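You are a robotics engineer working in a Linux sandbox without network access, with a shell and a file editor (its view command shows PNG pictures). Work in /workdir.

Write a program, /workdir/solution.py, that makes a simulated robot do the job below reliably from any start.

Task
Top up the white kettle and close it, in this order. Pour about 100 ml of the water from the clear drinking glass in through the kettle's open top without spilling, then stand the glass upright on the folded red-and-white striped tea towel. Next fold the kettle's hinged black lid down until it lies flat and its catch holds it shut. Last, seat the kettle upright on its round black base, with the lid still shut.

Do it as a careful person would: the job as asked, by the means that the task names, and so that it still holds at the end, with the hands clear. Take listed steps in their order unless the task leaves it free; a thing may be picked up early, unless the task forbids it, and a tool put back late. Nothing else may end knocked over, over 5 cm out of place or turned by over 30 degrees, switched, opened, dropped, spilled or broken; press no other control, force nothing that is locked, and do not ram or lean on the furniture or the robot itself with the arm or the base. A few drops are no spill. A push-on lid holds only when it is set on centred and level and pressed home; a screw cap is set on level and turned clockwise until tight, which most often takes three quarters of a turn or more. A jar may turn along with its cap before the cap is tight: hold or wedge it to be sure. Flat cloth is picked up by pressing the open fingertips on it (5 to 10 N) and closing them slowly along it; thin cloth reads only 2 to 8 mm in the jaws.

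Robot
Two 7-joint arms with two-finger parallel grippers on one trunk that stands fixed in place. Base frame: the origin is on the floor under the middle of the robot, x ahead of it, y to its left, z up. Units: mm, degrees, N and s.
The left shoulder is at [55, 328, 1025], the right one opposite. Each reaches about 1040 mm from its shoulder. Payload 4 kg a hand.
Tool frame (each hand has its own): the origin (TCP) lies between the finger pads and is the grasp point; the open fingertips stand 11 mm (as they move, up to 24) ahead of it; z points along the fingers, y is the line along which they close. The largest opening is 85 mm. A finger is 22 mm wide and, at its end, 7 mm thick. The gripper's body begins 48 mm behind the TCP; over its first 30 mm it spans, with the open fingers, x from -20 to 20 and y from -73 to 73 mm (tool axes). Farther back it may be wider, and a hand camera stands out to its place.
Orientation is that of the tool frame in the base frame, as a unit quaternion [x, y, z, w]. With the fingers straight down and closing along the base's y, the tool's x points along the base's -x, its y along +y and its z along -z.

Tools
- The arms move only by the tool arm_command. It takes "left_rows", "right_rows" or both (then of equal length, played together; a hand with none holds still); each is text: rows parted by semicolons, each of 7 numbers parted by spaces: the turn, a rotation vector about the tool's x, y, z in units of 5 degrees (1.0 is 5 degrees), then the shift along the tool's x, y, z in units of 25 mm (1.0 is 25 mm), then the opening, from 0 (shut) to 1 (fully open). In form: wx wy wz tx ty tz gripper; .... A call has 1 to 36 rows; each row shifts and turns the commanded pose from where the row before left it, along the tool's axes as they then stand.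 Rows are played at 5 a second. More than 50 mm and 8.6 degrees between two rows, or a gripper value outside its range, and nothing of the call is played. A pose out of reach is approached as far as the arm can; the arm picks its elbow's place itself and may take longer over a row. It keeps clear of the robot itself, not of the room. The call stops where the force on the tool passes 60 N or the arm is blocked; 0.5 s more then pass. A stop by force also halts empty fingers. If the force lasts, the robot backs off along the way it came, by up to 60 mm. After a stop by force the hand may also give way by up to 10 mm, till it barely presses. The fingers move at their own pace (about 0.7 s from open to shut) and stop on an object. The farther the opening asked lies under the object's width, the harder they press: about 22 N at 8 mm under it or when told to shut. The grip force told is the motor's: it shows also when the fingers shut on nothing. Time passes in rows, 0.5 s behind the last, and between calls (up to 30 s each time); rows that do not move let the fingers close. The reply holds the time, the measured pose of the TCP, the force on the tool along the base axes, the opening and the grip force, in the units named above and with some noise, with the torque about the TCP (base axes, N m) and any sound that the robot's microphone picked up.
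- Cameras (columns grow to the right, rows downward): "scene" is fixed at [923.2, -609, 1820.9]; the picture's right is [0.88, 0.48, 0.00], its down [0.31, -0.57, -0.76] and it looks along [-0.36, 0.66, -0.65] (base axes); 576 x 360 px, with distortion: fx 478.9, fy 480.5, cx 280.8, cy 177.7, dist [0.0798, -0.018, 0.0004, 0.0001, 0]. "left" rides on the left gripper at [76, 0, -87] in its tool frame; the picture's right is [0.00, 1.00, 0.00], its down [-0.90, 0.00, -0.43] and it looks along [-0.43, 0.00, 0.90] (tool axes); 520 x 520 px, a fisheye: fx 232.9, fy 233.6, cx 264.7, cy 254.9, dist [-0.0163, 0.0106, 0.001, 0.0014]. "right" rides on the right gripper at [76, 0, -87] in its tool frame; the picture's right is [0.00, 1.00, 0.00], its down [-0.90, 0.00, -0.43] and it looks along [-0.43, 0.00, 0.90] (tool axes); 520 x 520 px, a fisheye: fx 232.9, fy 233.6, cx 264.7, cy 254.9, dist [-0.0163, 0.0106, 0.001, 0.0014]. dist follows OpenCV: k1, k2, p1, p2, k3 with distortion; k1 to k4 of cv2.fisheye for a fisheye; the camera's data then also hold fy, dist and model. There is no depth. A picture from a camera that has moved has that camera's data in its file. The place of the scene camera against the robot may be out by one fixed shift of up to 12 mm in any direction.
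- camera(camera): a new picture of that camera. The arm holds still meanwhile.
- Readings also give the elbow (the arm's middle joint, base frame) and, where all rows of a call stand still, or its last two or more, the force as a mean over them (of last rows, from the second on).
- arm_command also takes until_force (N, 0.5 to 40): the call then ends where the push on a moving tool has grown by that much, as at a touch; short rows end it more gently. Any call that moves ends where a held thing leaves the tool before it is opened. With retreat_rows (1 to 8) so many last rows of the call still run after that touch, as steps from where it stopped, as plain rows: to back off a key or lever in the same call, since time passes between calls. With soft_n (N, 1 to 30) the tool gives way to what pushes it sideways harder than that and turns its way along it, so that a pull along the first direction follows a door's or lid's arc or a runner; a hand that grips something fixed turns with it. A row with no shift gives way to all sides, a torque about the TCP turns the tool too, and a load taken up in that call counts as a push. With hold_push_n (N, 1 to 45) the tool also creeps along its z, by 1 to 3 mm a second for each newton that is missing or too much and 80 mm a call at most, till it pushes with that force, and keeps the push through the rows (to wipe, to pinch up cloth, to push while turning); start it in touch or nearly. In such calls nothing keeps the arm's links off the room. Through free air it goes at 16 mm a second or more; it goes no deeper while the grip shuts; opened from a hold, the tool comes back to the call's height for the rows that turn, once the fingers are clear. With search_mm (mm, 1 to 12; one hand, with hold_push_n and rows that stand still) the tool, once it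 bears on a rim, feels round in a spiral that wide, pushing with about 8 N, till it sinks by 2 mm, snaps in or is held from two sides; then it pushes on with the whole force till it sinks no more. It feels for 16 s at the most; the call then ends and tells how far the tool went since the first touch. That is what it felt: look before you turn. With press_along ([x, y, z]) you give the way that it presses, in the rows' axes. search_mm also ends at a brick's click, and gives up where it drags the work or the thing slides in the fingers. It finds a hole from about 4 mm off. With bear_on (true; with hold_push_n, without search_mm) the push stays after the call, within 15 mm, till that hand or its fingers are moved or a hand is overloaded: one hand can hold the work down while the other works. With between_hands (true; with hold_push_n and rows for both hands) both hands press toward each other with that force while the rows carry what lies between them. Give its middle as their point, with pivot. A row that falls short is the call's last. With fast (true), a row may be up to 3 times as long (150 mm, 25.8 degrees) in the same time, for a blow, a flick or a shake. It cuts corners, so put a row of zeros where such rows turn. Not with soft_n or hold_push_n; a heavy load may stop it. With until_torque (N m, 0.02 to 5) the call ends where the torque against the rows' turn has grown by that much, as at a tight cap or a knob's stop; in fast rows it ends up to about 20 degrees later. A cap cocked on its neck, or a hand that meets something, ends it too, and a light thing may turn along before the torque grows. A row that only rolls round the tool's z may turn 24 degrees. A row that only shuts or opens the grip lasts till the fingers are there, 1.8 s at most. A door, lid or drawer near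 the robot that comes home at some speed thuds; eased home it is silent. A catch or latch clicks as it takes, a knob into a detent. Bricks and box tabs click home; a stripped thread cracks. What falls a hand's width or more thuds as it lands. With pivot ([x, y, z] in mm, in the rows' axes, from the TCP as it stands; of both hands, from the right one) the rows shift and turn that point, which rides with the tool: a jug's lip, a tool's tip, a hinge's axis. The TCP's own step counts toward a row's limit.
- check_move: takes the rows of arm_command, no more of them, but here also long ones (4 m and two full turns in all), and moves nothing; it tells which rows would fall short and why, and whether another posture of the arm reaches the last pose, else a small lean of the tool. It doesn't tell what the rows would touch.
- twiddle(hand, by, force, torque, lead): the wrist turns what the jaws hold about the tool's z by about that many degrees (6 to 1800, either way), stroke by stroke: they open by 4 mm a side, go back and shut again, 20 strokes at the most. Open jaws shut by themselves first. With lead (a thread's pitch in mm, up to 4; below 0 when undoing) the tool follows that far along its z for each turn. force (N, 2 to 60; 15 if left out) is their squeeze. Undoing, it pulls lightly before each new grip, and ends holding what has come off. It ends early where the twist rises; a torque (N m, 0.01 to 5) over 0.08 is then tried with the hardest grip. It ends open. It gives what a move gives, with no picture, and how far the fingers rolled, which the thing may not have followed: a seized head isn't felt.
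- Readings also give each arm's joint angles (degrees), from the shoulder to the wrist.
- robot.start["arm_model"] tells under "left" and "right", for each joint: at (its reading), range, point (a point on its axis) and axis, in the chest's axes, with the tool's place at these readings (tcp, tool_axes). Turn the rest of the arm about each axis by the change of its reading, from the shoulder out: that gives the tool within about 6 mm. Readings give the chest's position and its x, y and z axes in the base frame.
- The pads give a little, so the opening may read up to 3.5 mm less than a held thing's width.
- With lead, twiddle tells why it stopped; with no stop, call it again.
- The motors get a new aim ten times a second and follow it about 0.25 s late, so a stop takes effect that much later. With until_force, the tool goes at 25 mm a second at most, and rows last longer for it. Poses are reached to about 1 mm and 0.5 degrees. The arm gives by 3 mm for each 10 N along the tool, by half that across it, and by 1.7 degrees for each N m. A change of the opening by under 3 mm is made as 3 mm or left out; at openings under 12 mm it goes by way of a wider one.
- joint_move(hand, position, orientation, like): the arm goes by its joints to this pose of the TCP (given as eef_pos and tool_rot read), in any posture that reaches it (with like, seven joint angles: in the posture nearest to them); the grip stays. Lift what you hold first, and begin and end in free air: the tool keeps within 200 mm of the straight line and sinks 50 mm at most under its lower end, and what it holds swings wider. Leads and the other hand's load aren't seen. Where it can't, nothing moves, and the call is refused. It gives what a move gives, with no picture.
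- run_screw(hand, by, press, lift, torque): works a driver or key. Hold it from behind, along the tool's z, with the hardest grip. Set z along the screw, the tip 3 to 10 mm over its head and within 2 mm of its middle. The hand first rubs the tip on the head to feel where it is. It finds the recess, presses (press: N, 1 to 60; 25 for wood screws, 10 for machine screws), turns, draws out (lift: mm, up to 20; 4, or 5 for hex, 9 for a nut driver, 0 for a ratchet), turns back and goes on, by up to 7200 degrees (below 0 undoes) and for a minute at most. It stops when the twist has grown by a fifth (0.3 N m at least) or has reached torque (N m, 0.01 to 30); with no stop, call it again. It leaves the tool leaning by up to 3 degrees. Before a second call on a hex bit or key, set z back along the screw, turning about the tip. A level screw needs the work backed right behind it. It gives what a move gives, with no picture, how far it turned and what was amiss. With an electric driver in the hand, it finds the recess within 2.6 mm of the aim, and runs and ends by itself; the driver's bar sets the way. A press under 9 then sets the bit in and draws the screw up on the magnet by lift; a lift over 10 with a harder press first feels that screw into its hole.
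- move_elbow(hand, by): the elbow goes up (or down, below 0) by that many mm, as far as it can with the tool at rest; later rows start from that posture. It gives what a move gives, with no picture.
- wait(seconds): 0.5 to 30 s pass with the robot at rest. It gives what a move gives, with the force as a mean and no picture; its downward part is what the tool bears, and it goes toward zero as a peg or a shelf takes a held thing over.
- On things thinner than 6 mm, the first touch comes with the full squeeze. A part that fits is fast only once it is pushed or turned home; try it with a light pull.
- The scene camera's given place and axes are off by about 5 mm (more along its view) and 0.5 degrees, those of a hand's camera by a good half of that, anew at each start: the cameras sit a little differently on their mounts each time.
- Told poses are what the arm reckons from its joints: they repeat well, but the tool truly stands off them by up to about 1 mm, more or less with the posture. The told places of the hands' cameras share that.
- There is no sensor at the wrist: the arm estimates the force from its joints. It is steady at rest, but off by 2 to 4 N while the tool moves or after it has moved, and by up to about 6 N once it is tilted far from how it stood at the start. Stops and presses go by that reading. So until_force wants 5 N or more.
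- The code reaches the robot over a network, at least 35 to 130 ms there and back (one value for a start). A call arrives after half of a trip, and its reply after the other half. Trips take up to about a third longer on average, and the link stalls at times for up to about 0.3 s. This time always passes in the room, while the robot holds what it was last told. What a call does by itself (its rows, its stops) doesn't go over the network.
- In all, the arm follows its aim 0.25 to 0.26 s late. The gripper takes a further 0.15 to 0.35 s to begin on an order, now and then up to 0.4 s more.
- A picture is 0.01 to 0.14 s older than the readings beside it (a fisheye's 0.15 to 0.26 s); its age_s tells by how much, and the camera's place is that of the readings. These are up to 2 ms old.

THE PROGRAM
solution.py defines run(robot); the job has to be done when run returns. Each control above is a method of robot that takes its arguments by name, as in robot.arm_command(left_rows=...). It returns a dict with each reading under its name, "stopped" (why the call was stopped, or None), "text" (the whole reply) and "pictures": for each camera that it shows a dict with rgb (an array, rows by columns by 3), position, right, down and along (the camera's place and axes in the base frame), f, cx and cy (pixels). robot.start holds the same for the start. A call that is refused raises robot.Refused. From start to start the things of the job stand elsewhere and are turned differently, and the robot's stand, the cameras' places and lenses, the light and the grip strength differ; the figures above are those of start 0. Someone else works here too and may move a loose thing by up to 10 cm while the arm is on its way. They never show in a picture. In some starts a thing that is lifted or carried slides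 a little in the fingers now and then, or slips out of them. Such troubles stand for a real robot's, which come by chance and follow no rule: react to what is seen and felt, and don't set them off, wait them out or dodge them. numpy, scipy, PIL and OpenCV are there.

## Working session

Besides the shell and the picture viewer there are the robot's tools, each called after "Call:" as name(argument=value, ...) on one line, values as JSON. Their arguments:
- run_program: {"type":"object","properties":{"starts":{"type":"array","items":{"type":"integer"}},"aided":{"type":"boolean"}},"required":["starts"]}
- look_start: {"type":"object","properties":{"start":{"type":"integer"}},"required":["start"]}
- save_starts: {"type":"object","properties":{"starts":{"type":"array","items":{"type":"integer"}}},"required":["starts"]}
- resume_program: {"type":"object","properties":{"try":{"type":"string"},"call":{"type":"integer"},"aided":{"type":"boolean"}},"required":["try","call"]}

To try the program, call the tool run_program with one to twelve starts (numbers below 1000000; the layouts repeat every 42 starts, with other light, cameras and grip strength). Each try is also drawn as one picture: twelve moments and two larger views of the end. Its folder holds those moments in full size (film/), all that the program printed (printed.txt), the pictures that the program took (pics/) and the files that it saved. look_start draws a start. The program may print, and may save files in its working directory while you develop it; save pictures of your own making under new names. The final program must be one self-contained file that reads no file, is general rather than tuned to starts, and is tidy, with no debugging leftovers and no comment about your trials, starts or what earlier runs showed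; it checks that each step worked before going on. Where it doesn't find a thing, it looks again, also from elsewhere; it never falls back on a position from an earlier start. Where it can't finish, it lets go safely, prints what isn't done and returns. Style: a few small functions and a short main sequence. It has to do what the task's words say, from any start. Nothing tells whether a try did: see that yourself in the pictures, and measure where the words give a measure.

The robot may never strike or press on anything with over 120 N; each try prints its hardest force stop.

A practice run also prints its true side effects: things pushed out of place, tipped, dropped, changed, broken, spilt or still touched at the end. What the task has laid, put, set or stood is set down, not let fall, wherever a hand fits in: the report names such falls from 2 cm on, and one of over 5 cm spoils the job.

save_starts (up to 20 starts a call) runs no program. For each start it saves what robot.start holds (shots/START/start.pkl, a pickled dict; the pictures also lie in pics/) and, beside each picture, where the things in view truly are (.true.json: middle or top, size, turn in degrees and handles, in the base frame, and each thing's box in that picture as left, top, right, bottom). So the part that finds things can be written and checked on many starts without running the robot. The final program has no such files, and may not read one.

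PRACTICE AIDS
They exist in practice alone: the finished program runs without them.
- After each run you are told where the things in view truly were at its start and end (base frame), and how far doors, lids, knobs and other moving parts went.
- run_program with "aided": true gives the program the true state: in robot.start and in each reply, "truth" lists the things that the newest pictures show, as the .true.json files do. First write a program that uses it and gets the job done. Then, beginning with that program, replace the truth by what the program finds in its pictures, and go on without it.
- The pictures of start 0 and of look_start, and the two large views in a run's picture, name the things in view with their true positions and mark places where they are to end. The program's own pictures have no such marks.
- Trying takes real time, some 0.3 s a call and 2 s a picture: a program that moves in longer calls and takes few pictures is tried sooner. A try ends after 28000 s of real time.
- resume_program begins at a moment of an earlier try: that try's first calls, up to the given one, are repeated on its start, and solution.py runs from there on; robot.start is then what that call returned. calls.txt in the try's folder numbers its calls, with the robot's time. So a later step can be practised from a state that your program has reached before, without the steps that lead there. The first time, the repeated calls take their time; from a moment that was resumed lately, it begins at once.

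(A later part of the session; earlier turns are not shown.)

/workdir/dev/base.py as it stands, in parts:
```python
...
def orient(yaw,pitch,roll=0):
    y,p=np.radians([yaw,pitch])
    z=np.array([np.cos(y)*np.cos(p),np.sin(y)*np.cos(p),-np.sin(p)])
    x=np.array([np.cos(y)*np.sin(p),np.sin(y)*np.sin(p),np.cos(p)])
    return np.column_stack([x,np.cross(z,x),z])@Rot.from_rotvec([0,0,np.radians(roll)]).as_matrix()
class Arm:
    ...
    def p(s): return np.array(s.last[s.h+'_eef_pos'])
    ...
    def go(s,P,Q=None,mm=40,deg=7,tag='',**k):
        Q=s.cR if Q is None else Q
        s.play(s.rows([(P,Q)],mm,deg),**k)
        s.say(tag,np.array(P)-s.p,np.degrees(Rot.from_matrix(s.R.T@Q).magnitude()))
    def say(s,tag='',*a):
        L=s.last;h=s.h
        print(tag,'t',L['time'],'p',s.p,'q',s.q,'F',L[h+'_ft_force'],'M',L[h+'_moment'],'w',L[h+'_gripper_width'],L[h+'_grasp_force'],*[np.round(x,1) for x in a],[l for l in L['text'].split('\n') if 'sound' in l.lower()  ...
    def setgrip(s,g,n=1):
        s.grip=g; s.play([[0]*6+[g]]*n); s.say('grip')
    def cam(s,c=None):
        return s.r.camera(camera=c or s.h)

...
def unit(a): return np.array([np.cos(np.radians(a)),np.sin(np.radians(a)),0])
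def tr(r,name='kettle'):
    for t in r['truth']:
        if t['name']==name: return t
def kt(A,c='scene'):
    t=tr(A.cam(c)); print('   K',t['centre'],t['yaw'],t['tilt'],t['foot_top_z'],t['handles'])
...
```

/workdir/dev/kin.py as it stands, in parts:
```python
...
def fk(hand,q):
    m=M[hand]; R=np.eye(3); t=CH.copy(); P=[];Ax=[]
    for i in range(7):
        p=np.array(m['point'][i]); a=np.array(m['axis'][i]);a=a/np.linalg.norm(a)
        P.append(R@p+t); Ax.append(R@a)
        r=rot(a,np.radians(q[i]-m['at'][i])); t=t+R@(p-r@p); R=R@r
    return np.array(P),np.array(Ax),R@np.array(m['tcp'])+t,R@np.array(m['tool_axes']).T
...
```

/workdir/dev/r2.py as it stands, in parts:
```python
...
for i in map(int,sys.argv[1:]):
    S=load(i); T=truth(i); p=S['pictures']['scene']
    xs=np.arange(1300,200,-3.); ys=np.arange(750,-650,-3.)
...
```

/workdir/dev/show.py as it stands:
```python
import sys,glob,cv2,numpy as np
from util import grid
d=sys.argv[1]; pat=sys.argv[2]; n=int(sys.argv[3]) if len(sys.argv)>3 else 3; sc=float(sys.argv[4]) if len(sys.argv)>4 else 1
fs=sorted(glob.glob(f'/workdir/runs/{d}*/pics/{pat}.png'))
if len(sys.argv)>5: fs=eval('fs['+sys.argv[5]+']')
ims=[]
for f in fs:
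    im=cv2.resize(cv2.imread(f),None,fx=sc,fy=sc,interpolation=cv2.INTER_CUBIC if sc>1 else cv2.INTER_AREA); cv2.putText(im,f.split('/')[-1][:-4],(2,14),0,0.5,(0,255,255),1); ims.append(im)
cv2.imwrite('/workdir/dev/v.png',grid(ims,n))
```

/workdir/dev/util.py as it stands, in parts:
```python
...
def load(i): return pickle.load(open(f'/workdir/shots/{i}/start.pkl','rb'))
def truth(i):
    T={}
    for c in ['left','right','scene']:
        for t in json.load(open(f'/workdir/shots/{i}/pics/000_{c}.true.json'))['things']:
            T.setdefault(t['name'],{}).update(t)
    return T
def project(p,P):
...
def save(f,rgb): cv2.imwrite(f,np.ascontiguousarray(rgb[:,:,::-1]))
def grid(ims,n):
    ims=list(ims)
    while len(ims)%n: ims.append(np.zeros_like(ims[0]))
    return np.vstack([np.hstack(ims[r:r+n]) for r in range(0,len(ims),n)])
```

```bash
cd /workdir; cut -c1-260 runs/012_start3/printed.txt | head -28; cd dev; python show.py 012 '*_left' 4 0.9 1:5
```

```text
[874.6  95.7 910. ] -98.0 [897. 303. 910.] [616.0, -38.0, 956.0]
jm t 9.5 p [ 560.1  250.2 1249.8] q [-38.8 -15.8 -44.2 119.7 -25.5  -2.8  13.6] F [2.6, -1.1, 0.0] M [-0.01, 0.18, 0.19] w 85.3 0.0 [ -37.1  260.8 1428. ] [ 0.1  0.2 -0.2] []
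 t 14.1 p [ 766.9  302.9 1040.6] q [-164.5  -29.4 -158.2  101.3   40.8  -13.   -47.7] F [2.2, -1.0, 1.4] M [-0.01, 0.27, 0.14] w 85.3 0.0 [ 0.1  0.1 -0.6] 0.4 []
[ 0.  -0.8  0.6] [-0.1 -1.   0. ]
 t 17.4 p [ 774.3  -16.  1181.8] q [-112.4  -47.3 -114.9   81.9   29.6   -7.4  -21.5] F [1.4, 1.1, 0.2] M [-0.21, 0.15, 0.04] w 85.3 0.2 [-0.1 -0.9  1. ] 0.4 []
 t 19.6 p [ 803.6  -21.5 1033.7] q [-113.4  -69.1 -107.3   84.5   13.3  -19.7  -26. ] F [3.4, -0.5, 2.0] M [-0.08, 0.42, 0.05] w 85.3 0.1 [-0.1  0.4 -0.1] 0.1 []
 t 21.9 p [ 862.7  -29.5 1023.3] q [-121.5  -71.5 -111.1   71.4   14.6  -14.5  -26.9] F [1.8, -0.6, 1.4] M [-0.1, 0.19, 0.15] w 85.3 0.1 [-0.7  0.2 -0.2] 0.1 []
grip t 23.2 p [ 862.   -30.6 1023.2] q [-121.7  -70.9 -112.    71.5   14.6  -14.7  -27.3] F [1.2, -2.2, 2.0] M [-0.9, 0.49, 0.16] w 63.9 13.5 []
STOP stopped in row 2 (left hand): the held thing left the tool; the commanded pose is now the measured one
lift t 24.1 p [ 862.   -29.3 1028.6] q [-121.7  -70.3 -112.1   71.5   15.4  -14.3  -26.9] F [1.1, -0.7, 1.8] M [-0.69, 0.45, 0.23] w 66.3 9.8 [0.  0.  8.5] 0.8 []
   K [870.0, 63.0, 1008.0] -97.0 0 [910.0, 1106.0] [[859.0, -30.0, 1023.0]]
lift t 26.0 p [ 862.7  -29.4 1041.7] q [-122.3  -68.2 -113.8   71.1   16.5  -13.7  -27.2] F [0.7, -0.2, -13.2] M [-1.52, 0.22, 0.02] w 64.9 9.7 [-0.7  0.1  5.4] 2.7 []
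   K [871.0, 62.0, 1019.0] -97.0 1 [919.0, 1119.0] [[859.0, -30.0, 1036.0]]
lift t 28.0 p [ 863.   -30.7 1069.5] q [-123.2  -64.4 -116.5   69.8   19.9  -11.4  -26.3] F [2.8, -0.8, -13.2] M [-1.57, 0.22, 0.09] w 64.9 10.4 [-1.   1.4  5.6] 2.6 []
   K [871.0, 62.0, 1046.0] -97.0 1 [946.0, 1146.0] [[860.0, -31.0, 1063.0]]
off [ 0.4 -1.9  0. ]
over t 32.8 p [ 884.3  179.6 1068.8] q [-138.6  -59.8 -115.8   84.8   26.4  -38.2  -23.9] F [1.8, -0.3, -6.7] M [-1.47, 0.4, 0.12] w 63.6 12.3 [-0.3  0.4  6.3] 2.2 []
   K [909.0, 268.0, 1044.0] -106.0 3 [942.0, 1147.0] [[882.0, 179.0, 1059.0]]
down t 36.1 p [ 883.7  175.1 1038.1] q [-137.8  -64.2 -114.4   85.7   21.4  -40.7  -21.2] F [1.4, -3.6, -2.2] M [-0.17, 0.22, 0.09] w 64.9 2.0 [ 0.3  4.9 -1. ] 0.3 []
   == [0, 0, 0] [12.4 -5.8  0. ] 10 [902.0, 1138.0] {'name': 'kettle base', 'top': [972.0, 410.0, 927.0], 'size': [20.0, 20.0], 'yaw': 121.0}
up t 38.5 p [ 884.9  178.6 1069. ] q [-138.8  -59.7 -115.8   84.5   27.2  -38.3  -24.8] F [3.2, -0.9, -12.6] M [-1.44, 0.44, -0.01] w 63.9 0.1 [-0.9  1.4  6.1] 2.4 []
over t 39.4 p [ 887.5  178.5 1069.8] q [-139.1  -59.8 -116.    83.8   27.4  -38.   -25. ] F [1.7, -0.7, -13.0] M [-1.54, 0.43, 0.15] w 63.9 0.1 [-0.5  1.5  5.3] 2.4 []
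   K [901.0, 269.0, 1042.0] -100.0 3 [938.0, 1146.0] [[884.0, 176.0, 1053.0]]
down t 42.2 p [ 887.4  174.3 1039.8] q [-137.9  -64.6 -114.    84.9   21.3  -40.4  -21.8] F [1.0, -2.5, -1.7] M [-0.21, 0.1, 0.02] w 64.3 0.1 [-0.4  5.7 -2.7] 0.5 []
   == [3, 0, 0] [ 6.  -5.2  0. ] 9 [904.0, 1138.0] {'name': 'kettle base', 'top': [972.0, 410.0, 927.0], 'size': [20.0, 20.0], 'yaw': 120.0}
up t 44.6 p [ 887.8  177.9 1069.2] q [-139.2  -59.7 -116.4   83.8   27.   -37.8  -24.4] F [1.7, -1.0, -14.6] M [-1.63, 0.06, 0.03] w 63.9 0.1 [-0.8  2.1  5.9] 2.4 []
over t 45.5 p [ 891.4  178.6 1069.4] q [-139.7  -59.9 -116.6   83.    27.2  -37.6  -24.7] F [1.5, 0.2, -13.3] M [-1.63, 0.25, -0.03] w 63.9 0.1 [-1.4  1.4  5.7] 2.5 []
   K [900.0, 269.0, 1042.0] -96.0 2 [940.0, 1144.0] [[890.0, 176.0, 1053.0]]
```

View /workdir/dev/v.png

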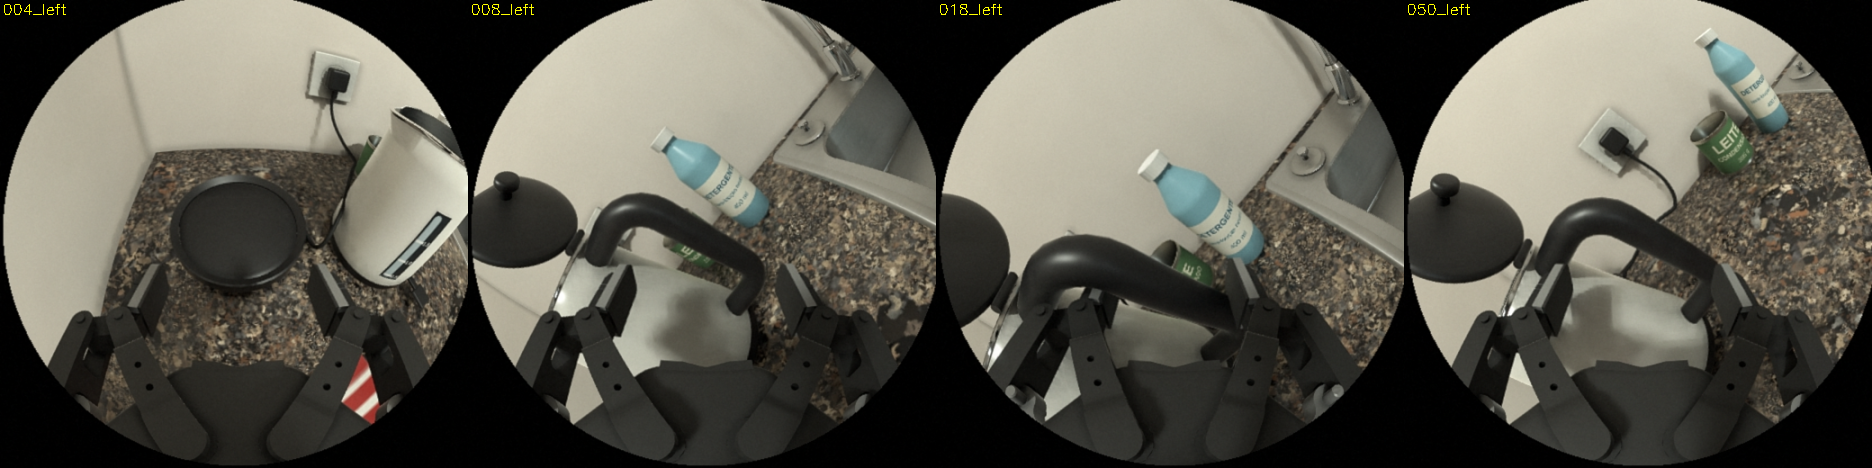

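```bash
cd /workdir
cd dev; python show.py 012 '*_scene' 4 0.8 0:8; cp v.png v2.png
cat > r3.py <<'E'
from util import *
import sys
ims=[]
for i in range(42):
    S=load(i); T=truth(i); p=S['pictures']['scene']
    b=np.array(T['kettle base']['top']); u=project(p,b+[40,-50,40] if abs(b[1]-330)<200 else b+[0,0,30])
    im=cv2.getRectSubPix(p['rgb'],(150,120),tuple(map(float,u)))
    im=(255*(cv2.resize(im,None,fx=1.8,fy=1.8,interpolation=cv2.INTER_CUBIC)/255.)**0.6).astype(np.uint8)
    cv2.putText(im,str(i)+' y%d'%T['kettle base']['yaw'],(5,20),0,0.7,(0,0,255),2)
    ims.append(im)
save('v.png',grid(ims,7))
E
python r3.py
```

```text
Traceback (most recent call last):
  File "/workdir/dev/r3.py", line 6, in <module>
    b=np.array(T['kettle base']['top']); u=project(p,b+[40,-50,40] if abs(b[1]-330)<200 else b+[0,0,30])
               ~^^^^^^^^^^^^^^^
KeyError: 'kettle base'
```

View /workdir/dev/v2.png

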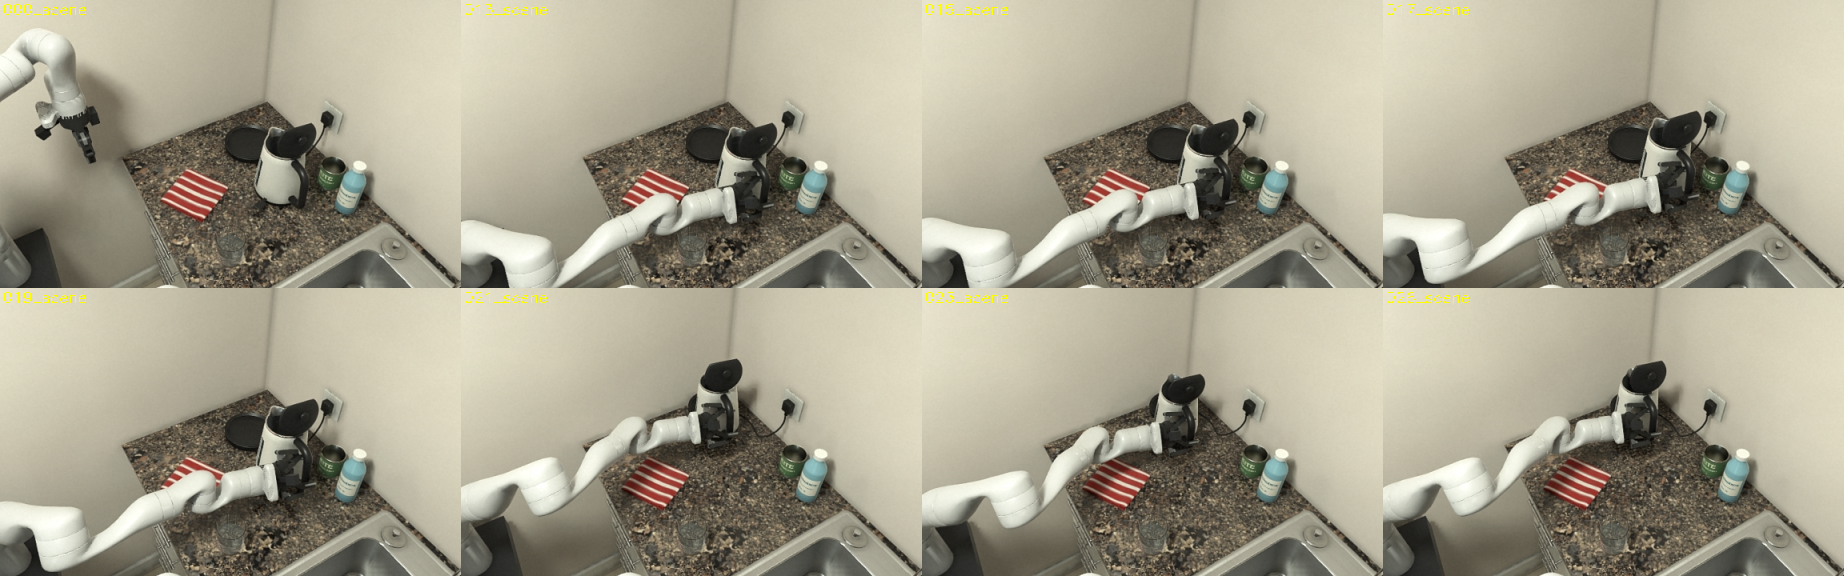

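View /workdir/dev/v.png

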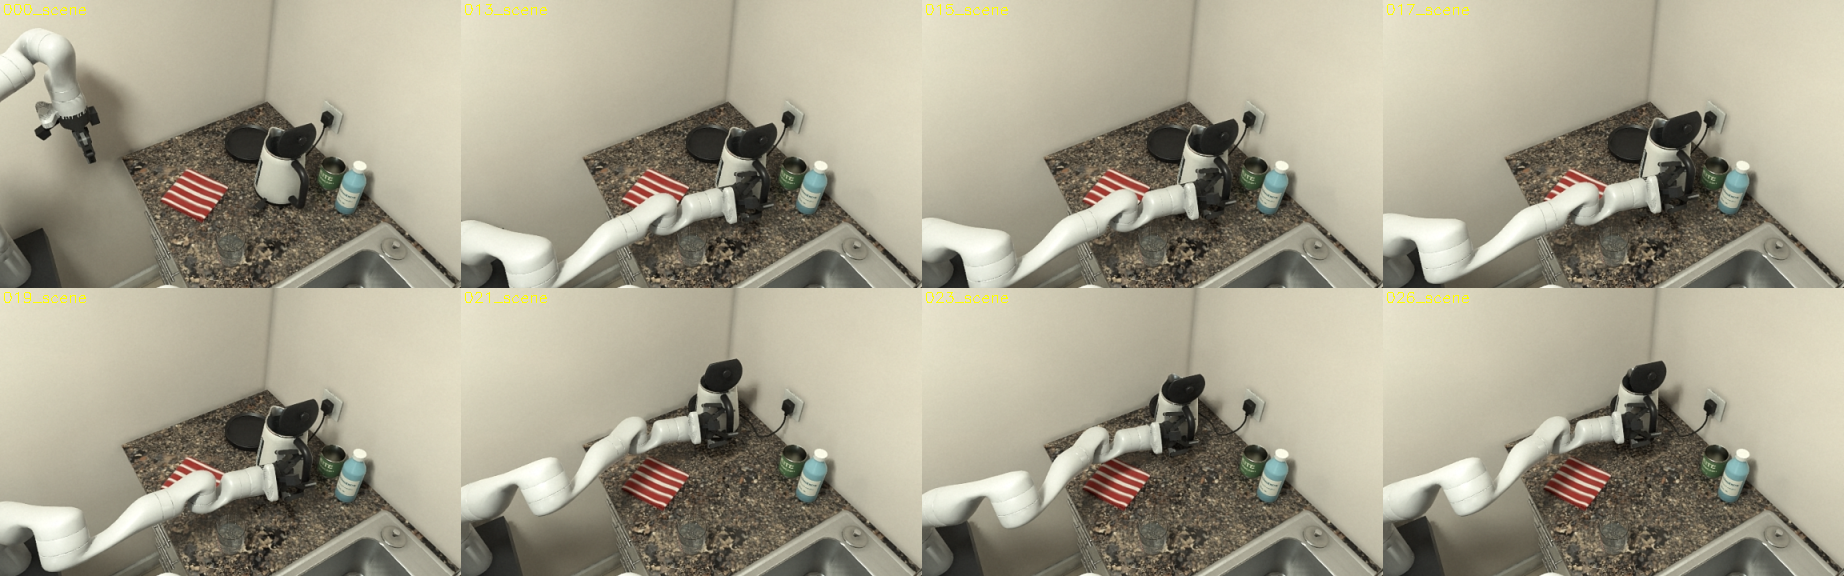

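```bash
cd /workdir/dev; ls ../runs/012_start3/film; sed -i "s/    b=np.array(T\['kettle base'\]\['top'\]);/    if 'kettle base' not in T: continue\n    b=np.array(T['kettle base']['top']);/" r3.py; python r3.py
```

```text
00_0s.png
01_17s.png
02_24s.png
03_26s.png
04_29s.png
05_36s.png
06_42s.png
07_48s.png
08_55s.png
09_58s.png
10_68s.png
11_71s.png
```

View /workdir/dev/v.png

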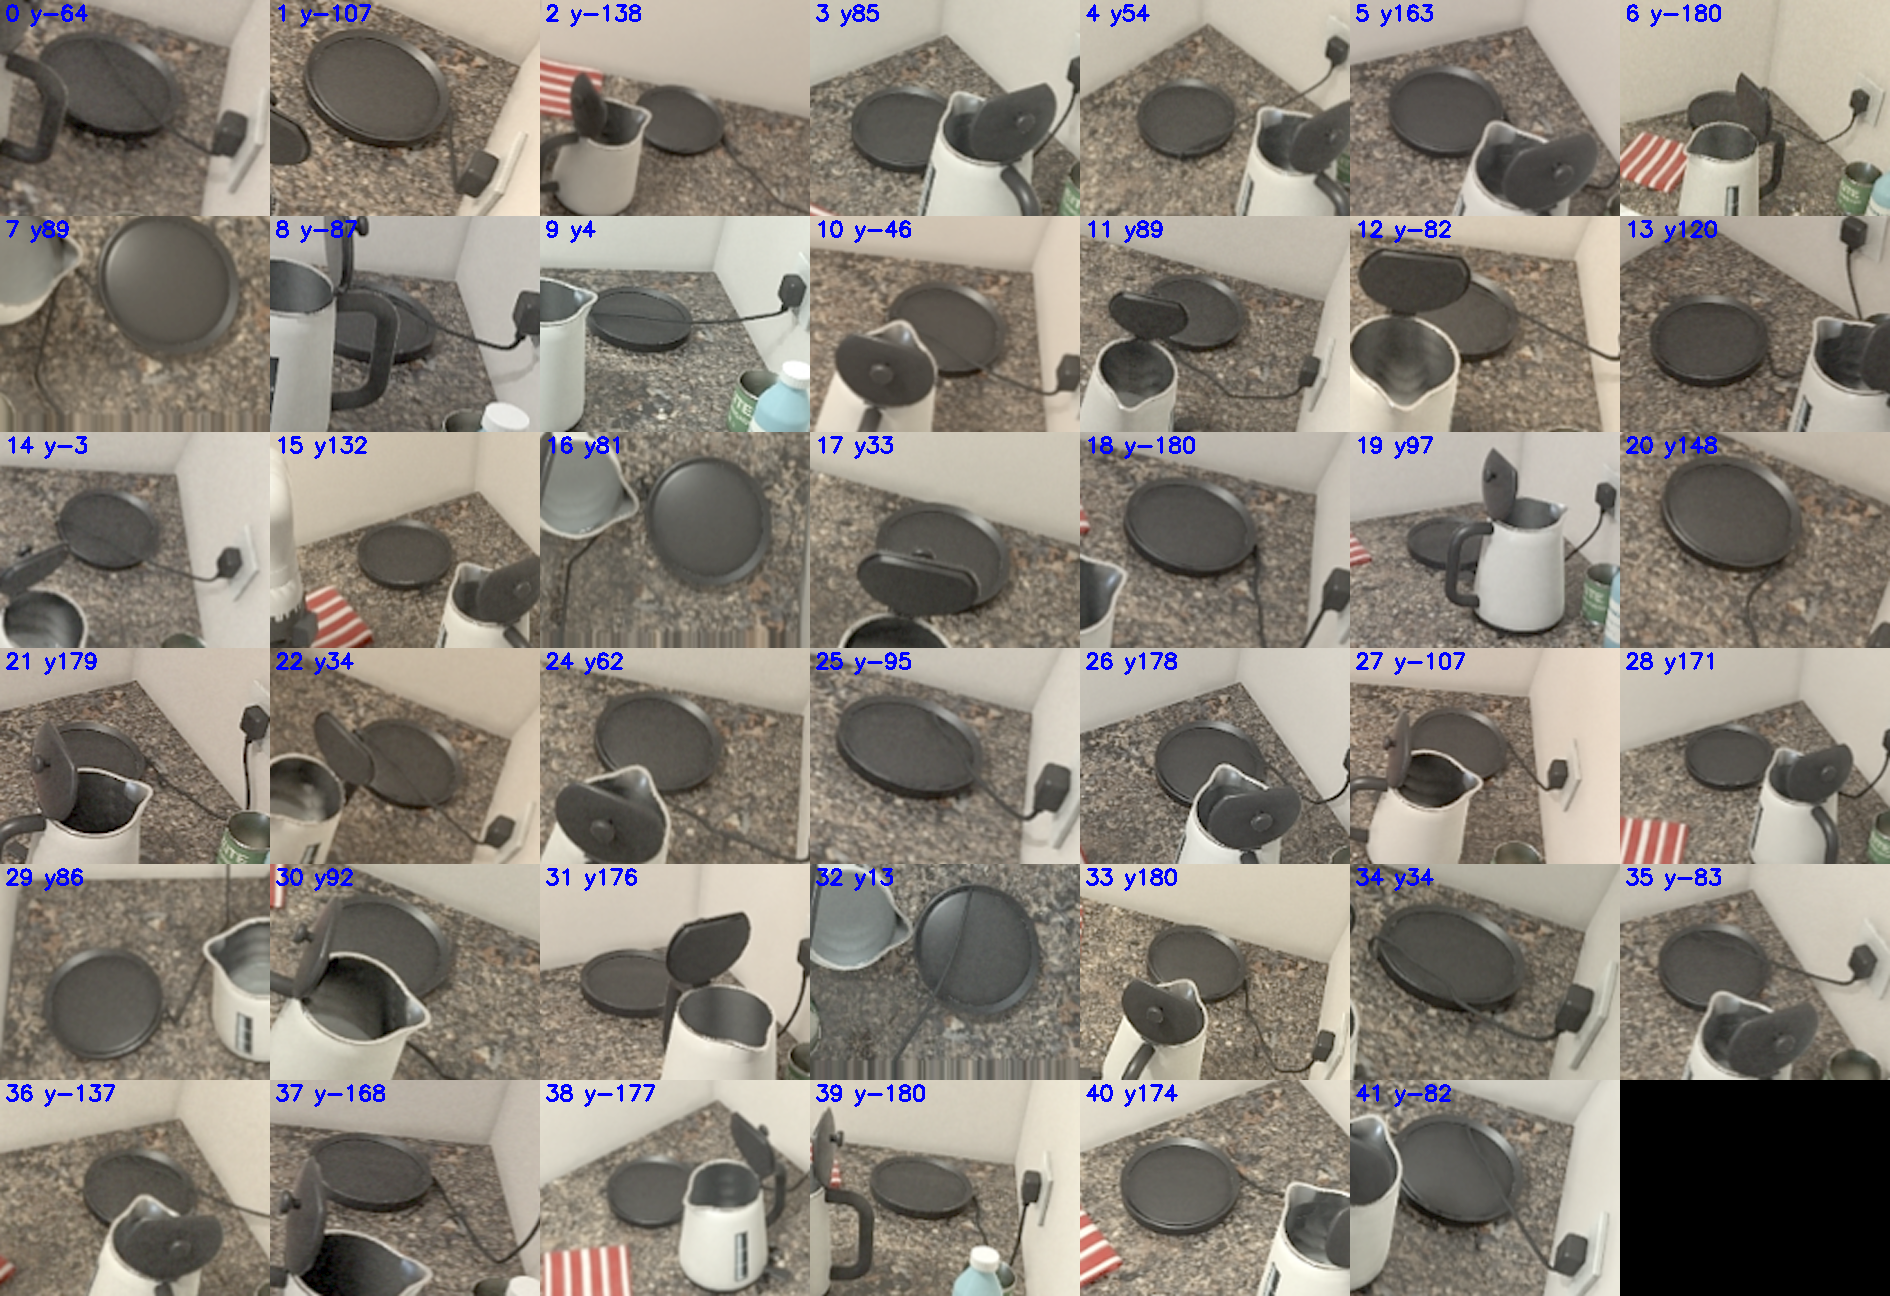

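```bash
cd /workdir; sed -n 14,22p runs/012_start3/calls.txt
cat > dev/e9.py <<'E'
def run(robot):
    A=Arm(robot,'left'); A.grip=64.3/85
    c=np.array([874.6,95.7,910]); b=np.array([897,303,910.]); yaw=-98
    Q=orient(yaw+90,10,50); tcp=c+125.5*unit(yaw)+128*Z+5*Q[:,2]
    A.cp,A.cR=tcp+38*Z,Q
    for i in range(1,11):
        A.go(tcp+38*Z+(b-c)*i/10,Q,mm=10)
        r=A.cam('scene'); t=tr(r); bb=tr(r,'kettle base'); print('  ',t['centre'],t['yaw'],t['tilt'],t['foot_top_z'],bb and (bb.get('top') or bb['centre'],bb['yaw']))
E
cat dev/base.py dev/e9.py > solution.py
```

```text
14 28.2 s camera
15 28.3 s camera
16 28.5 s camera
17 32.8 s arm_command
18 33.0 s camera
19 36.1 s arm_command
20 36.3 s camera
21 38.5 s arm_command
22 39.4 s arm_command
```

Call:
resume_program(try="012_start3", call=13, aided=true)

```text
start 3: the program ran to its end; ended at 44 s after 20 calls; force stops 0; side effects: kettle base cord was pushed out of place; kettle is still touched; picture: runs/013_start3/film.png
truly, at the start (base frame, mm): drinking glass middle [616.0, -38.0, 956.0], turned 75.0 degrees; kettle middle [870.0, 63.0, 1008.0], turned -98.0 degrees; folded tea towel middle [626.0, 202.0, 918.0], turned 30.0 degrees; kettle lid middle [868.0, 41.0, 1166.0], turned to 81.8 degrees (shut 0.0, open 82.0); kettle base top [897.0, 303.0, 927.0], turned 85.0 degrees
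truly, at the end (base frame, mm): drinking glass middle [616.0, -38.0, 956.0], turned 75.0 degrees; kettle middle [900.0, 267.0, 1045.0], turned -101.0 degrees; folded tea towel middle [626.0, 202.0, 918.0], turned 30.0 degrees; kettle lid middle [896.0, 237.0, 1203.0], turned to 82.0 degrees (shut 0.0, open 82.0); kettle switch middle [801.0, 265.0, 969.0], turned to 0.0 degrees (shut 0.0, open 14.0); kettle base cord middle [1020.0, 221.0, 973.0]; kettle base plug middle [1088.0, 140.0, 1080.0], turned -90.0 degrees; empty condensed milk tin middle [1030.0, 30.0, 951.0], turned -180.0 degrees; washing-up liquid cap middle [1008.0, -69.0, 1091.0], turned -90.0 degrees; bottle of washing-up liquid middle [1008.0, -69.0, 1002.0], turned -90.0 degrees; kettle base middle [966.0, 410.0, 921.0], turned -147.0 degrees; top kitchen unit drawer middle [725.0, 199.0, 787.0], slid to 0.0 (shut 0.0, open 475.0)
truly, parts that move: kettle lid turns from 0 (shut) to 82 (open) degrees: 81.8 at the start, 81.7 to 82 on the way, 82 at the end; kettle switch turns from 0 (shut) to 14 (open) degrees: 0 at the start, 0 to 0 on the way, 0 at the end; top kitchen unit drawer slides from 0 (shut) to 475 (open) mm: 0 at the start, 0 to 0 on the way, 0 at the end; second kitchen unit drawer slides from 0 (shut) to 475 (open) mm: 0 at the start, 0 to 0 on the way, 0 at the end; tap spout turns from 0 (shut) to 60 (open) degrees: 0 at the start, 0 to 0 on the way, 0 at the end
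 t 29.3 p [ 865.    -9.6 1069.2] q [-124.1  -63.7 -116.2   72.3   20.2  -14.6  -25.8] F [1.7, -0.8, -13.6] M [-1.63, 0.01, 0.18] w 64.9 10.8 [-0.8  1.1  5.9] 2.7 []
   [875.0, 81.0, 1045.0] -98.0 1 [945.0, 1146.0] ([897.0, 303.0, 927.0], 85.0)
 t 30.7 p [ 866.7   10.4 1069.8] q [-125.2  -63.  -116.1   74.6   20.5  -17.6  -25.4] F [1.2, -3.3, -13.7] M [-1.58, 0.08, 0.33] w 64.9 10.4 [-0.2  1.8  5.3] 2.8 []
   [877.0, 101.0, 1046.0] -98.0 1 [945.0, 1147.0] ([897.0, 303.0, 927.0], 85.0)
 t 32.2 p [ 869.1   29.2 1069.8] q [-126.5  -62.4 -116.1   76.4   21.   -20.6  -25.1] F [1.9, -5.6, -12.8] M [-1.77, 0.17, 0.41] w 65.3 12.2 [-0.4  3.7  5.3] 2.9 []
   [879.0, 121.0, 1045.0] -98.0 2 [944.0, 1147.0] ([897.0, 304.0, 927.0], 84.0)
 t 33.6 p [ 871.1   51.8 1069. ] q [-127.9  -61.8 -116.    78.2   21.9  -23.4  -24.7] F [1.0, -1.3, -11.5] M [-1.56, 0.43, 0.01] w 65.3 12.4 [-0.1  1.9  6.1] 2.5 []
   [885.0, 142.0, 1045.0] -100.0 2 [944.0, 1147.0] ([912.0, 355.0, 927.0], 87.0)
 t 35.1 p [ 873.5   72.6 1069.9] q [-129.6  -61.1 -116.1   79.7   22.8  -26.1  -24.5] F [3.1, -1.2, -13.1] M [-1.64, 0.37, -0.11] w 65.3 12.3 [-0.3  1.8  5.2] 2.6 []
   [889.0, 163.0, 1046.0] -101.0 2 [944.0, 1148.0] ([917.0, 372.0, 927.0], 89.0)
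 t 36.5 p [ 876.3   91.9 1070.2] q [-131.3  -60.6 -116.3   80.8   23.9  -28.5  -24.5] F [2.3, -1.8, -13.2] M [-1.66, 0.34, -0.12] w 65.3 12.9 [-0.9  3.2  4.9] 2.7 []
   [890.0, 183.0, 1046.0] -100.0 2 [944.0, 1148.0] ([924.0, 392.0, 927.0], 94.0)
 t 38.4 p [ 878.   112.2 1069.5] q [-132.6  -60.4 -116.1   81.9   24.2  -30.2  -24.3] F [2.9, -1.9, -8.2] M [-1.55, 0.29, 0.11] w 65.3 16.3 [-0.3  3.6  5.6] 2.4 []
   [889.0, 204.0, 1044.0] -99.0 1 [943.0, 1145.0] ([932.0, 410.0, 927.0], 100.0)
 t 39.9 p [ 880.3  130.5 1071.3] q [-134.6  -59.9 -116.3   82.7   25.3  -33.   -24.4] F [2.7, -2.9, -11.1] M [-1.62, 0.44, -0.14] w 64.9 0.0 [-0.4  6.1  3.8] 2.7 []
   [894.0, 222.0, 1044.0] -101.0 1 [944.0, 1144.0] ([935.0, 410.0, 927.0], 101.0)
 t 41.3 p [ 883.   153.5 1070.5] q [-137.   -59.2 -116.8   83.4   27.1  -35.5  -24.8] F [2.0, -3.6, -11.7] M [-1.48, 0.54, -0.08] w 65.3 2.1 [-0.8  3.8  4.6] 2.9 []
   [911.0, 240.0, 1044.0] -110.0 3 [942.0, 1147.0] ([956.0, 410.0, 927.0], 115.0)
 t 43.4 p [ 885.7  176.5 1068.8] q [-138.7  -59.7 -116.1   84.2   26.8  -37.8  -24.3] F [3.1, -1.6, -6.1] M [-1.3, 0.64, 0.17] w 58.8 17.3 [-1.3  1.5  6.3] 2.5 []
   [906.0, 265.0, 1046.0] -104.0 3 [941.0, 1151.0] ([966.0, 410.0, 927.0], 123.0)
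```

```bash
cd /workdir
cat >> dev/base.py <<'E'
SH=np.array([55,328,1025.])
def ik(P,Q,sw=0,S=SH):
    W=np.array(P)-310*Q[:,2]; d=W-S; L=np.linalg.norm(d); u=d/L
    a=(420**2+L*L-314**2)/(2*L); r=np.sqrt(max(420**2-a*a,1)); up=Z-u*u[2]; up/=np.linalg.norm(up)
    E=S+a*u+r*(np.cos(np.radians(sw))*up+np.sin(np.radians(sw))*np.cross(u,up))
    e=(E-S)/np.linalg.norm(E-S); q1=np.arctan2(e[1],e[0]); q2=np.arccos(e[2])
    R=Rot.from_euler('ZY',[q1,q2]).as_matrix(); f=R.T@(W-E); q3=np.arctan2(f[1],f[0]); q4=np.arccos(f[2]/np.linalg.norm(f))
    R=R@Rot.from_euler('ZY',[q3,q4]).as_matrix()
    q5,q6,q7=Rot.from_matrix(R.T@Q@np.diag([-1,-1,1.])).as_euler('ZYZ')
    if abs(q5)>np.pi/2: q5,q6,q7=q5-np.sign(q5)*np.pi,-q6,q7-np.sign(q7)*np.pi
    return [float(x) for x in np.degrees([-q1,q2,q3,q4,q5,q6,q7])]
def jm(A,P,Q,sw=0):
    like=ik(P,Q,sw)
    A.last=A.r.joint_move(hand=A.h,position=list(map(float,P)),orientation=list(Rot.from_matrix(Q).as_quat()),like=like); A.cp,A.cR=np.array(P,float),Q; A.say('jm',like,A.last['left_elbow'])
E
cat > dev/e10.py <<'E'
def run(robot):
    A=Arm(robot,'left')
    T={t['name']:t for t in robot.start['truth']}
    yaw=T['kettle']['yaw']; h=unit(yaw)
    c=np.array(T['kettle']['centre'][:2]+[910.])-33*h
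    b=np.array(T['kettle base']['top'][:2]+[910.]); print(c,yaw,b,np.hypot(*(b-SH)[:2]))
    jm(A,[620,250,1280],orient(0,25))
    A.go(b+[-130,0,130],orient(0,25)); A.cam()
    A.go(b+[-200,0,350],orient(0,25))
    side=1 if yaw<0 else -1
    w=64.3
    def hook(c,yaw):
        Q=orient(yaw+90*side,10,50*side); return c+125.5*unit(yaw)+128*Z+5*Q[:,2],Q
    tcp,Q=hook(c,yaw); z=Q[:,2]
    A.go(tcp-120*z+200*Z,Q)
    jm(A,A.cp,Q,30); jm(A,A.cp,Q,60)
    A.go(tcp-60*z-14*Z,Q)
    A.go(tcp-14*Z,Q,mm=10)
    A.setgrip(w/85)
    A.go(tcp,Q,mm=4); A.go(tcp+20*Z,Q,mm=8); A.go(tcp+110*Z,Q,mm=15,tag='lift'); kt(A)
    def rep(tag):
        r=A.cam('scene'); t=tr(r); c2=np.array(t['centre'][:2]+[910.])-33*unit(t['yaw'])
        bb=tr(r,'kettle base'); print('   ==',tag,c2-b,t['yaw'],t['tilt'],t['foot_top_z'],bb and (np.array(bb.get('top') or bb['centre'])-b,bb['yaw']))
    P,Q=hook(b,-95 if side>0 else 120); P=P+2*unit(-95 if side>0 else 120)*-1
    A.go(P+110*Z-70*unit(0),Q,mm=20,deg=4,tag='near'); rep('near')
    A.go(P+110*Z,Q,mm=10,tag='over'); rep('over')
    for dz in (70,45,30,20,10,0):
        A.go(P+dz*Z,Q,mm=5,tag='down'); rep(dz)
    A.setgrip(1); A.go(P-70*Q[:,2],mm=10); rep('end'); A.cam()
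E
cat dev/base.py dev/e10.py > solution.py
```

```text
(no output)
```

Call:
run_program(starts=[32,34], aided=true)

```text
start 32: the program crashed; ended at 0 s after 1 calls; force stops 0; side effects: none; picture: runs/014_start32/film.png
truly, at the start (base frame, mm): drinking glass middle [633.0, 96.0, 956.0], turned 98.0 degrees; kettle middle [871.0, 106.0, 1008.0], turned -96.0 degrees; folded tea towel middle [627.0, 275.0, 918.0], turned 128.0 degrees; kettle lid middle [869.0, 84.0, 1166.0], turned to 81.8 degrees (shut 0.0, open 82.0); kettle base top [906.0, 335.0, 927.0], turned 13.0 degrees
truly, at the end (base frame, mm): drinking glass middle [633.0, 96.0, 956.0], turned 98.0 degrees; kettle middle [871.0, 106.0, 1008.0], turned -96.0 degrees; folded tea towel middle [627.0, 275.0, 918.0], turned 128.0 degrees; kettle lid middle [869.0, 84.0, 1166.0], turned to 81.8 degrees (shut 0.0, open 82.0); kettle base top [906.0, 335.0, 927.0], turned 13.0 degrees
truly, parts that move: kettle lid turns from 0 (shut) to 82 (open) degrees: 81.8 at the start, 81.8 to 81.8 on the way, 81.8 at the end
[874.4 138.8 910. ] -96.0 [906. 335. 910.] 851.0287891722583
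Traceback (most recent call last):
  File "solution.py", line 79, in run
    jm(A,[620,250,1280],orient(0,25))
    ~~^^^^^^^^^^^^^^^^^^^^^^^^^^^^^^^
  File "solution.py", line 72, in jm
    A.last=A.r.joint_move(hand=A.h,position=list(map(float,P)),orientation=list(Rot.from_matrix(Q).as_quat()),like=like); A.cp,A.cR=np.array(P,float),Q; A.say('jm',like,A.last['left_elbow'])
           ~~~~~~~~~~~~~~^^^^^^^^^^^^^^^^^^^^^^^^^^^^^^^^^^^^^^^^^^^^^^^^^^^^^^^^^^^^^^^^^^^^^^^^^^^^^^^^^^^^^^^^^^^^^^^
Refused: it found no way there; nothing moved

start 34: the program crashed; ended at 0 s after 1 calls; force stops 0; side effects: none; picture: runs/014_start34/film.png
truly, at the start (base frame, mm): drinking glass middle [631.0, 44.0, 956.0], turned 105.0 degrees; kettle middle [832.0, -9.0, 1008.0], turned 123.0 degrees; folded tea towel middle [614.0, 380.0, 918.0], turned 158.0 degrees; kettle lid middle [819.0, 9.0, 1166.0], turned to 81.8 degrees (shut 0.0, open 82.0); kettle base top [952.0, 325.0, 927.0], turned 34.0 degrees
truly, at the end (base frame, mm): drinking glass middle [631.0, 44.0, 956.0], turned 105.0 degrees; kettle middle [832.0, -9.0, 1008.0], turned 123.0 degrees; folded tea towel middle [614.0, 380.0, 918.0], turned 158.0 degrees; kettle lid middle [819.0, 9.0, 1166.0], turned to 81.8 degrees (shut 0.0, open 82.0); kettle base top [952.0, 325.0, 927.0], turned 34.0 degrees
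truly, parts that move: kettle lid turns from 0 (shut) to 82 (open) degrees: 81.8 at the start, 81.8 to 81.8 on the way, 81.8 at the end
[850.  -36.7 910. ] 123.0 [952. 325. 910.] 897.0050167083793
Traceback (most recent call last):
  File "solution.py", line 79, in run
    jm(A,[620,250,1280],orient(0,25))
    ~~^^^^^^^^^^^^^^^^^^^^^^^^^^^^^^^
  File "solution.py", line 72, in jm
    A.last=A.r.joint_move(hand=A.h,position=list(map(float,P)),orientation=list(Rot.from_matrix(Q).as_quat()),like=like); A.cp,A.cR=np.array(P,float),Q; A.say('jm',like,A.last['left_elbow'])
           ~~~~~~~~~~~~~~^^^^^^^^^^^^^^^^^^^^^^^^^^^^^^^^^^^^^^^^^^^^^^^^^^^^^^^^^^^^^^^^^^^^^^^^^^^^^^^^^^^^^^^^^^^^^^^
Refused: it found no way there; nothing moved
```

```bash
cd /workdir/dev; cat > t3.py <<'E'
exec(open('base.py').read())
from kin import fk
from util import load
for P,Q,sw in (([620,250,1280],orient(0,25),0),([800,50,1050],orient(20,10,-50),60),([500,200,1250],orient(-15,55),0)):
    q=ik(P,Q,sw); pts,ax,p,R=fk('left',q); print(np.array(q),p-P,np.degrees(Rot.from_matrix(R.T@Q).as_rotvec()),pts[3])
import collections
C=collections.Counter()
for i in range(60):
    S=load(i)
    for h in('left','right'):
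        C[(h,tuple(np.round(np.array(S[h+'_eef_pos']),-1).astype(int).tolist()),tuple((np.round(np.array(S[h+'_joint angles'])/15)*15).astype(int).tolist()))]+=1
for k in sorted(C): print(k,C[k])
print(load(0)['arm_model']['right'])
E
python t3.py
```

```text
[-164.6    2.4  180.    98.6   36.3   23.9  -40.5] [ -1.6 -22.1   0.5] [ 0. -0. -0.] [  38.2  317.1 1445.2]
[  67.    69.    66.9   70.7   33.3   23.7 -150. ] [ 13.   -0.1 -11.3] [-0.  0. -0.] [ 222.8  -30.1 1170. ]
[-163.3    3.1  180.    82.2    1.1   66.    -1.8] [ -2.  -21.9   1. ] [ 0. -0. -0.] [  32.8  319.2 1444.9]
('left', (170, 330, 980), (0, -30, 0, 135, 0, 75, 0)) 4
('left', (360, 260, 1290), (60, -15, 30, 90, 15, 90, 150)) 1
('left', (360, 260, 1290), (75, -30, 30, 90, 30, 90, 150)) 1
('left', (370, 330, 1130), (-105, -15, -90, 90, -15, 90, -165)) 1
('left', (370, 330, 1130), (-105, -15, -75, 90, -15, 90, -150)) 5
('left', (370, 340, 1130), (-105, -15, -90, 90, -15, 90, -165)) 4
('left', (370, 340, 1130), (-105, -15, -90, 90, -15, 90, -150)) 1
('left', (370, 340, 1130), (-105, -15, -75, 90, -15, 90, -150)) 41
('left', (370, 340, 1130), (-75, 30, -105, 90, 30, 90, 150)) 1
('left', (500, 340, 1130), (30, 30, 60, 75, -15, 90, -165)) 1
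('right', (160, -660, 1130), (-105, 0, -30, 90, 0, 90, -105)) 1
('right', (370, -340, 1130), (-105, -15, -75, 90, -15, 90, -150)) 5
('right', (370, -340, 1130), (-75, 30, -105, 90, 30, 90, 150)) 9
('right', (370, -340, 1130), (-60, 30, -105, 90, 30, 105, 135)) 1
('right', (370, -340, 1130), (105, -30, 75, 90, 30, 90, 150)) 36
('right', (370, -330, 1130), (-75, 15, -90, 90, 15, 90, 165)) 1
('right', (370, -330, 1130), (105, -30, 75, 90, 30, 90, 150)) 2
('right', (500, -340, 1130), (30, 15, 30, 75, -15, 90, -165)) 1
('right', (500, -340, 1130), (45, 30, 60, 75, -15, 90, -165)) 4
{'at': [104.3, -27.6, 70.11, 92.89, 26.05, 96.52, 146.71], 'range': [[-175.0, 175.0], [-126.0, 126.0], [-175.0, 175.0], [2.0, 145.0], [-175.0, 175.0], [-117.0, 117.0], [-175.0, 175.0]], 'point': [[60.0, -330.0, -128.4], [65.2, -328.7, 0.0], [95.5, -421.6, 186.4], [116.1, -511.4, 375.6], [285.7, -393.0, 401.9], [373.5, -334.9, 413.9], [373.4, -335.0, 246.4]], 'axis': [[0.0, 0.0, 1.0], [-0.969, -0.2469, 0.0], [-0.1144, 0.449, -0.8862], [-0.5354, 0.7235, 0.4357], [-0.83, -0.5462, -0.1128], [-0.5497, 0.8354, -0.0006], [0.0003, 0.0009, 1.0]], 'slides': [False, False, False, False, False, False, False], 'tcp': [373.4, -335.1, 104.4], 'tool_axes': [[-1.0, -0.001, 0.0003], [-0.001, 1.0, -0.0009], [-0.0003, -0.0009, -1.0]]}
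```

```bash
cd /workdir
cd dev; cat > g1.py <<'E'
from util import *
import sys
def speckle(rgb):
    g=np.log(cv2.GaussianBlur(rgb.astype(np.float32).mean(2),(0,0),0.7)+25)
    xx,yy,xy=[cv2.Sobel(g,-1,*d) for d in((2,0),(0,2),(1,1))]
    m=np.abs(xx*yy-xy*xy)**.5
    return cv2.medianBlur(np.clip(m*400,0,255).astype(np.uint8),11)
ims=[]
for i in map(int,sys.argv[1:]):
    p=load(i)['pictures']['scene']; s=speckle(p['rgb'])
    t=0.45*np.percentile(s,96)
    m=cv2.morphologyEx((s>t).astype(np.uint8),cv2.MORPH_OPEN,np.ones((13,13),np.uint8))
    im=p['rgb'].copy(); im[m>0,1]=200
    cv2.putText(im,'%d %.0f %.0f'%(i,t,np.percentile(s,30)),(5,20),0,0.7,(0,255,255),2)
    ims.append(cv2.resize(im,None,fx=.66,fy=.66,interpolation=cv2.INTER_AREA))
save('v.png',grid(ims,5))
E
python g1.py 0 1 2 3 4 5 6 7 8 9 10 15 16 17 19 22 23 26 29 31 32 36 38 39 44
```

```text
(no output)
```

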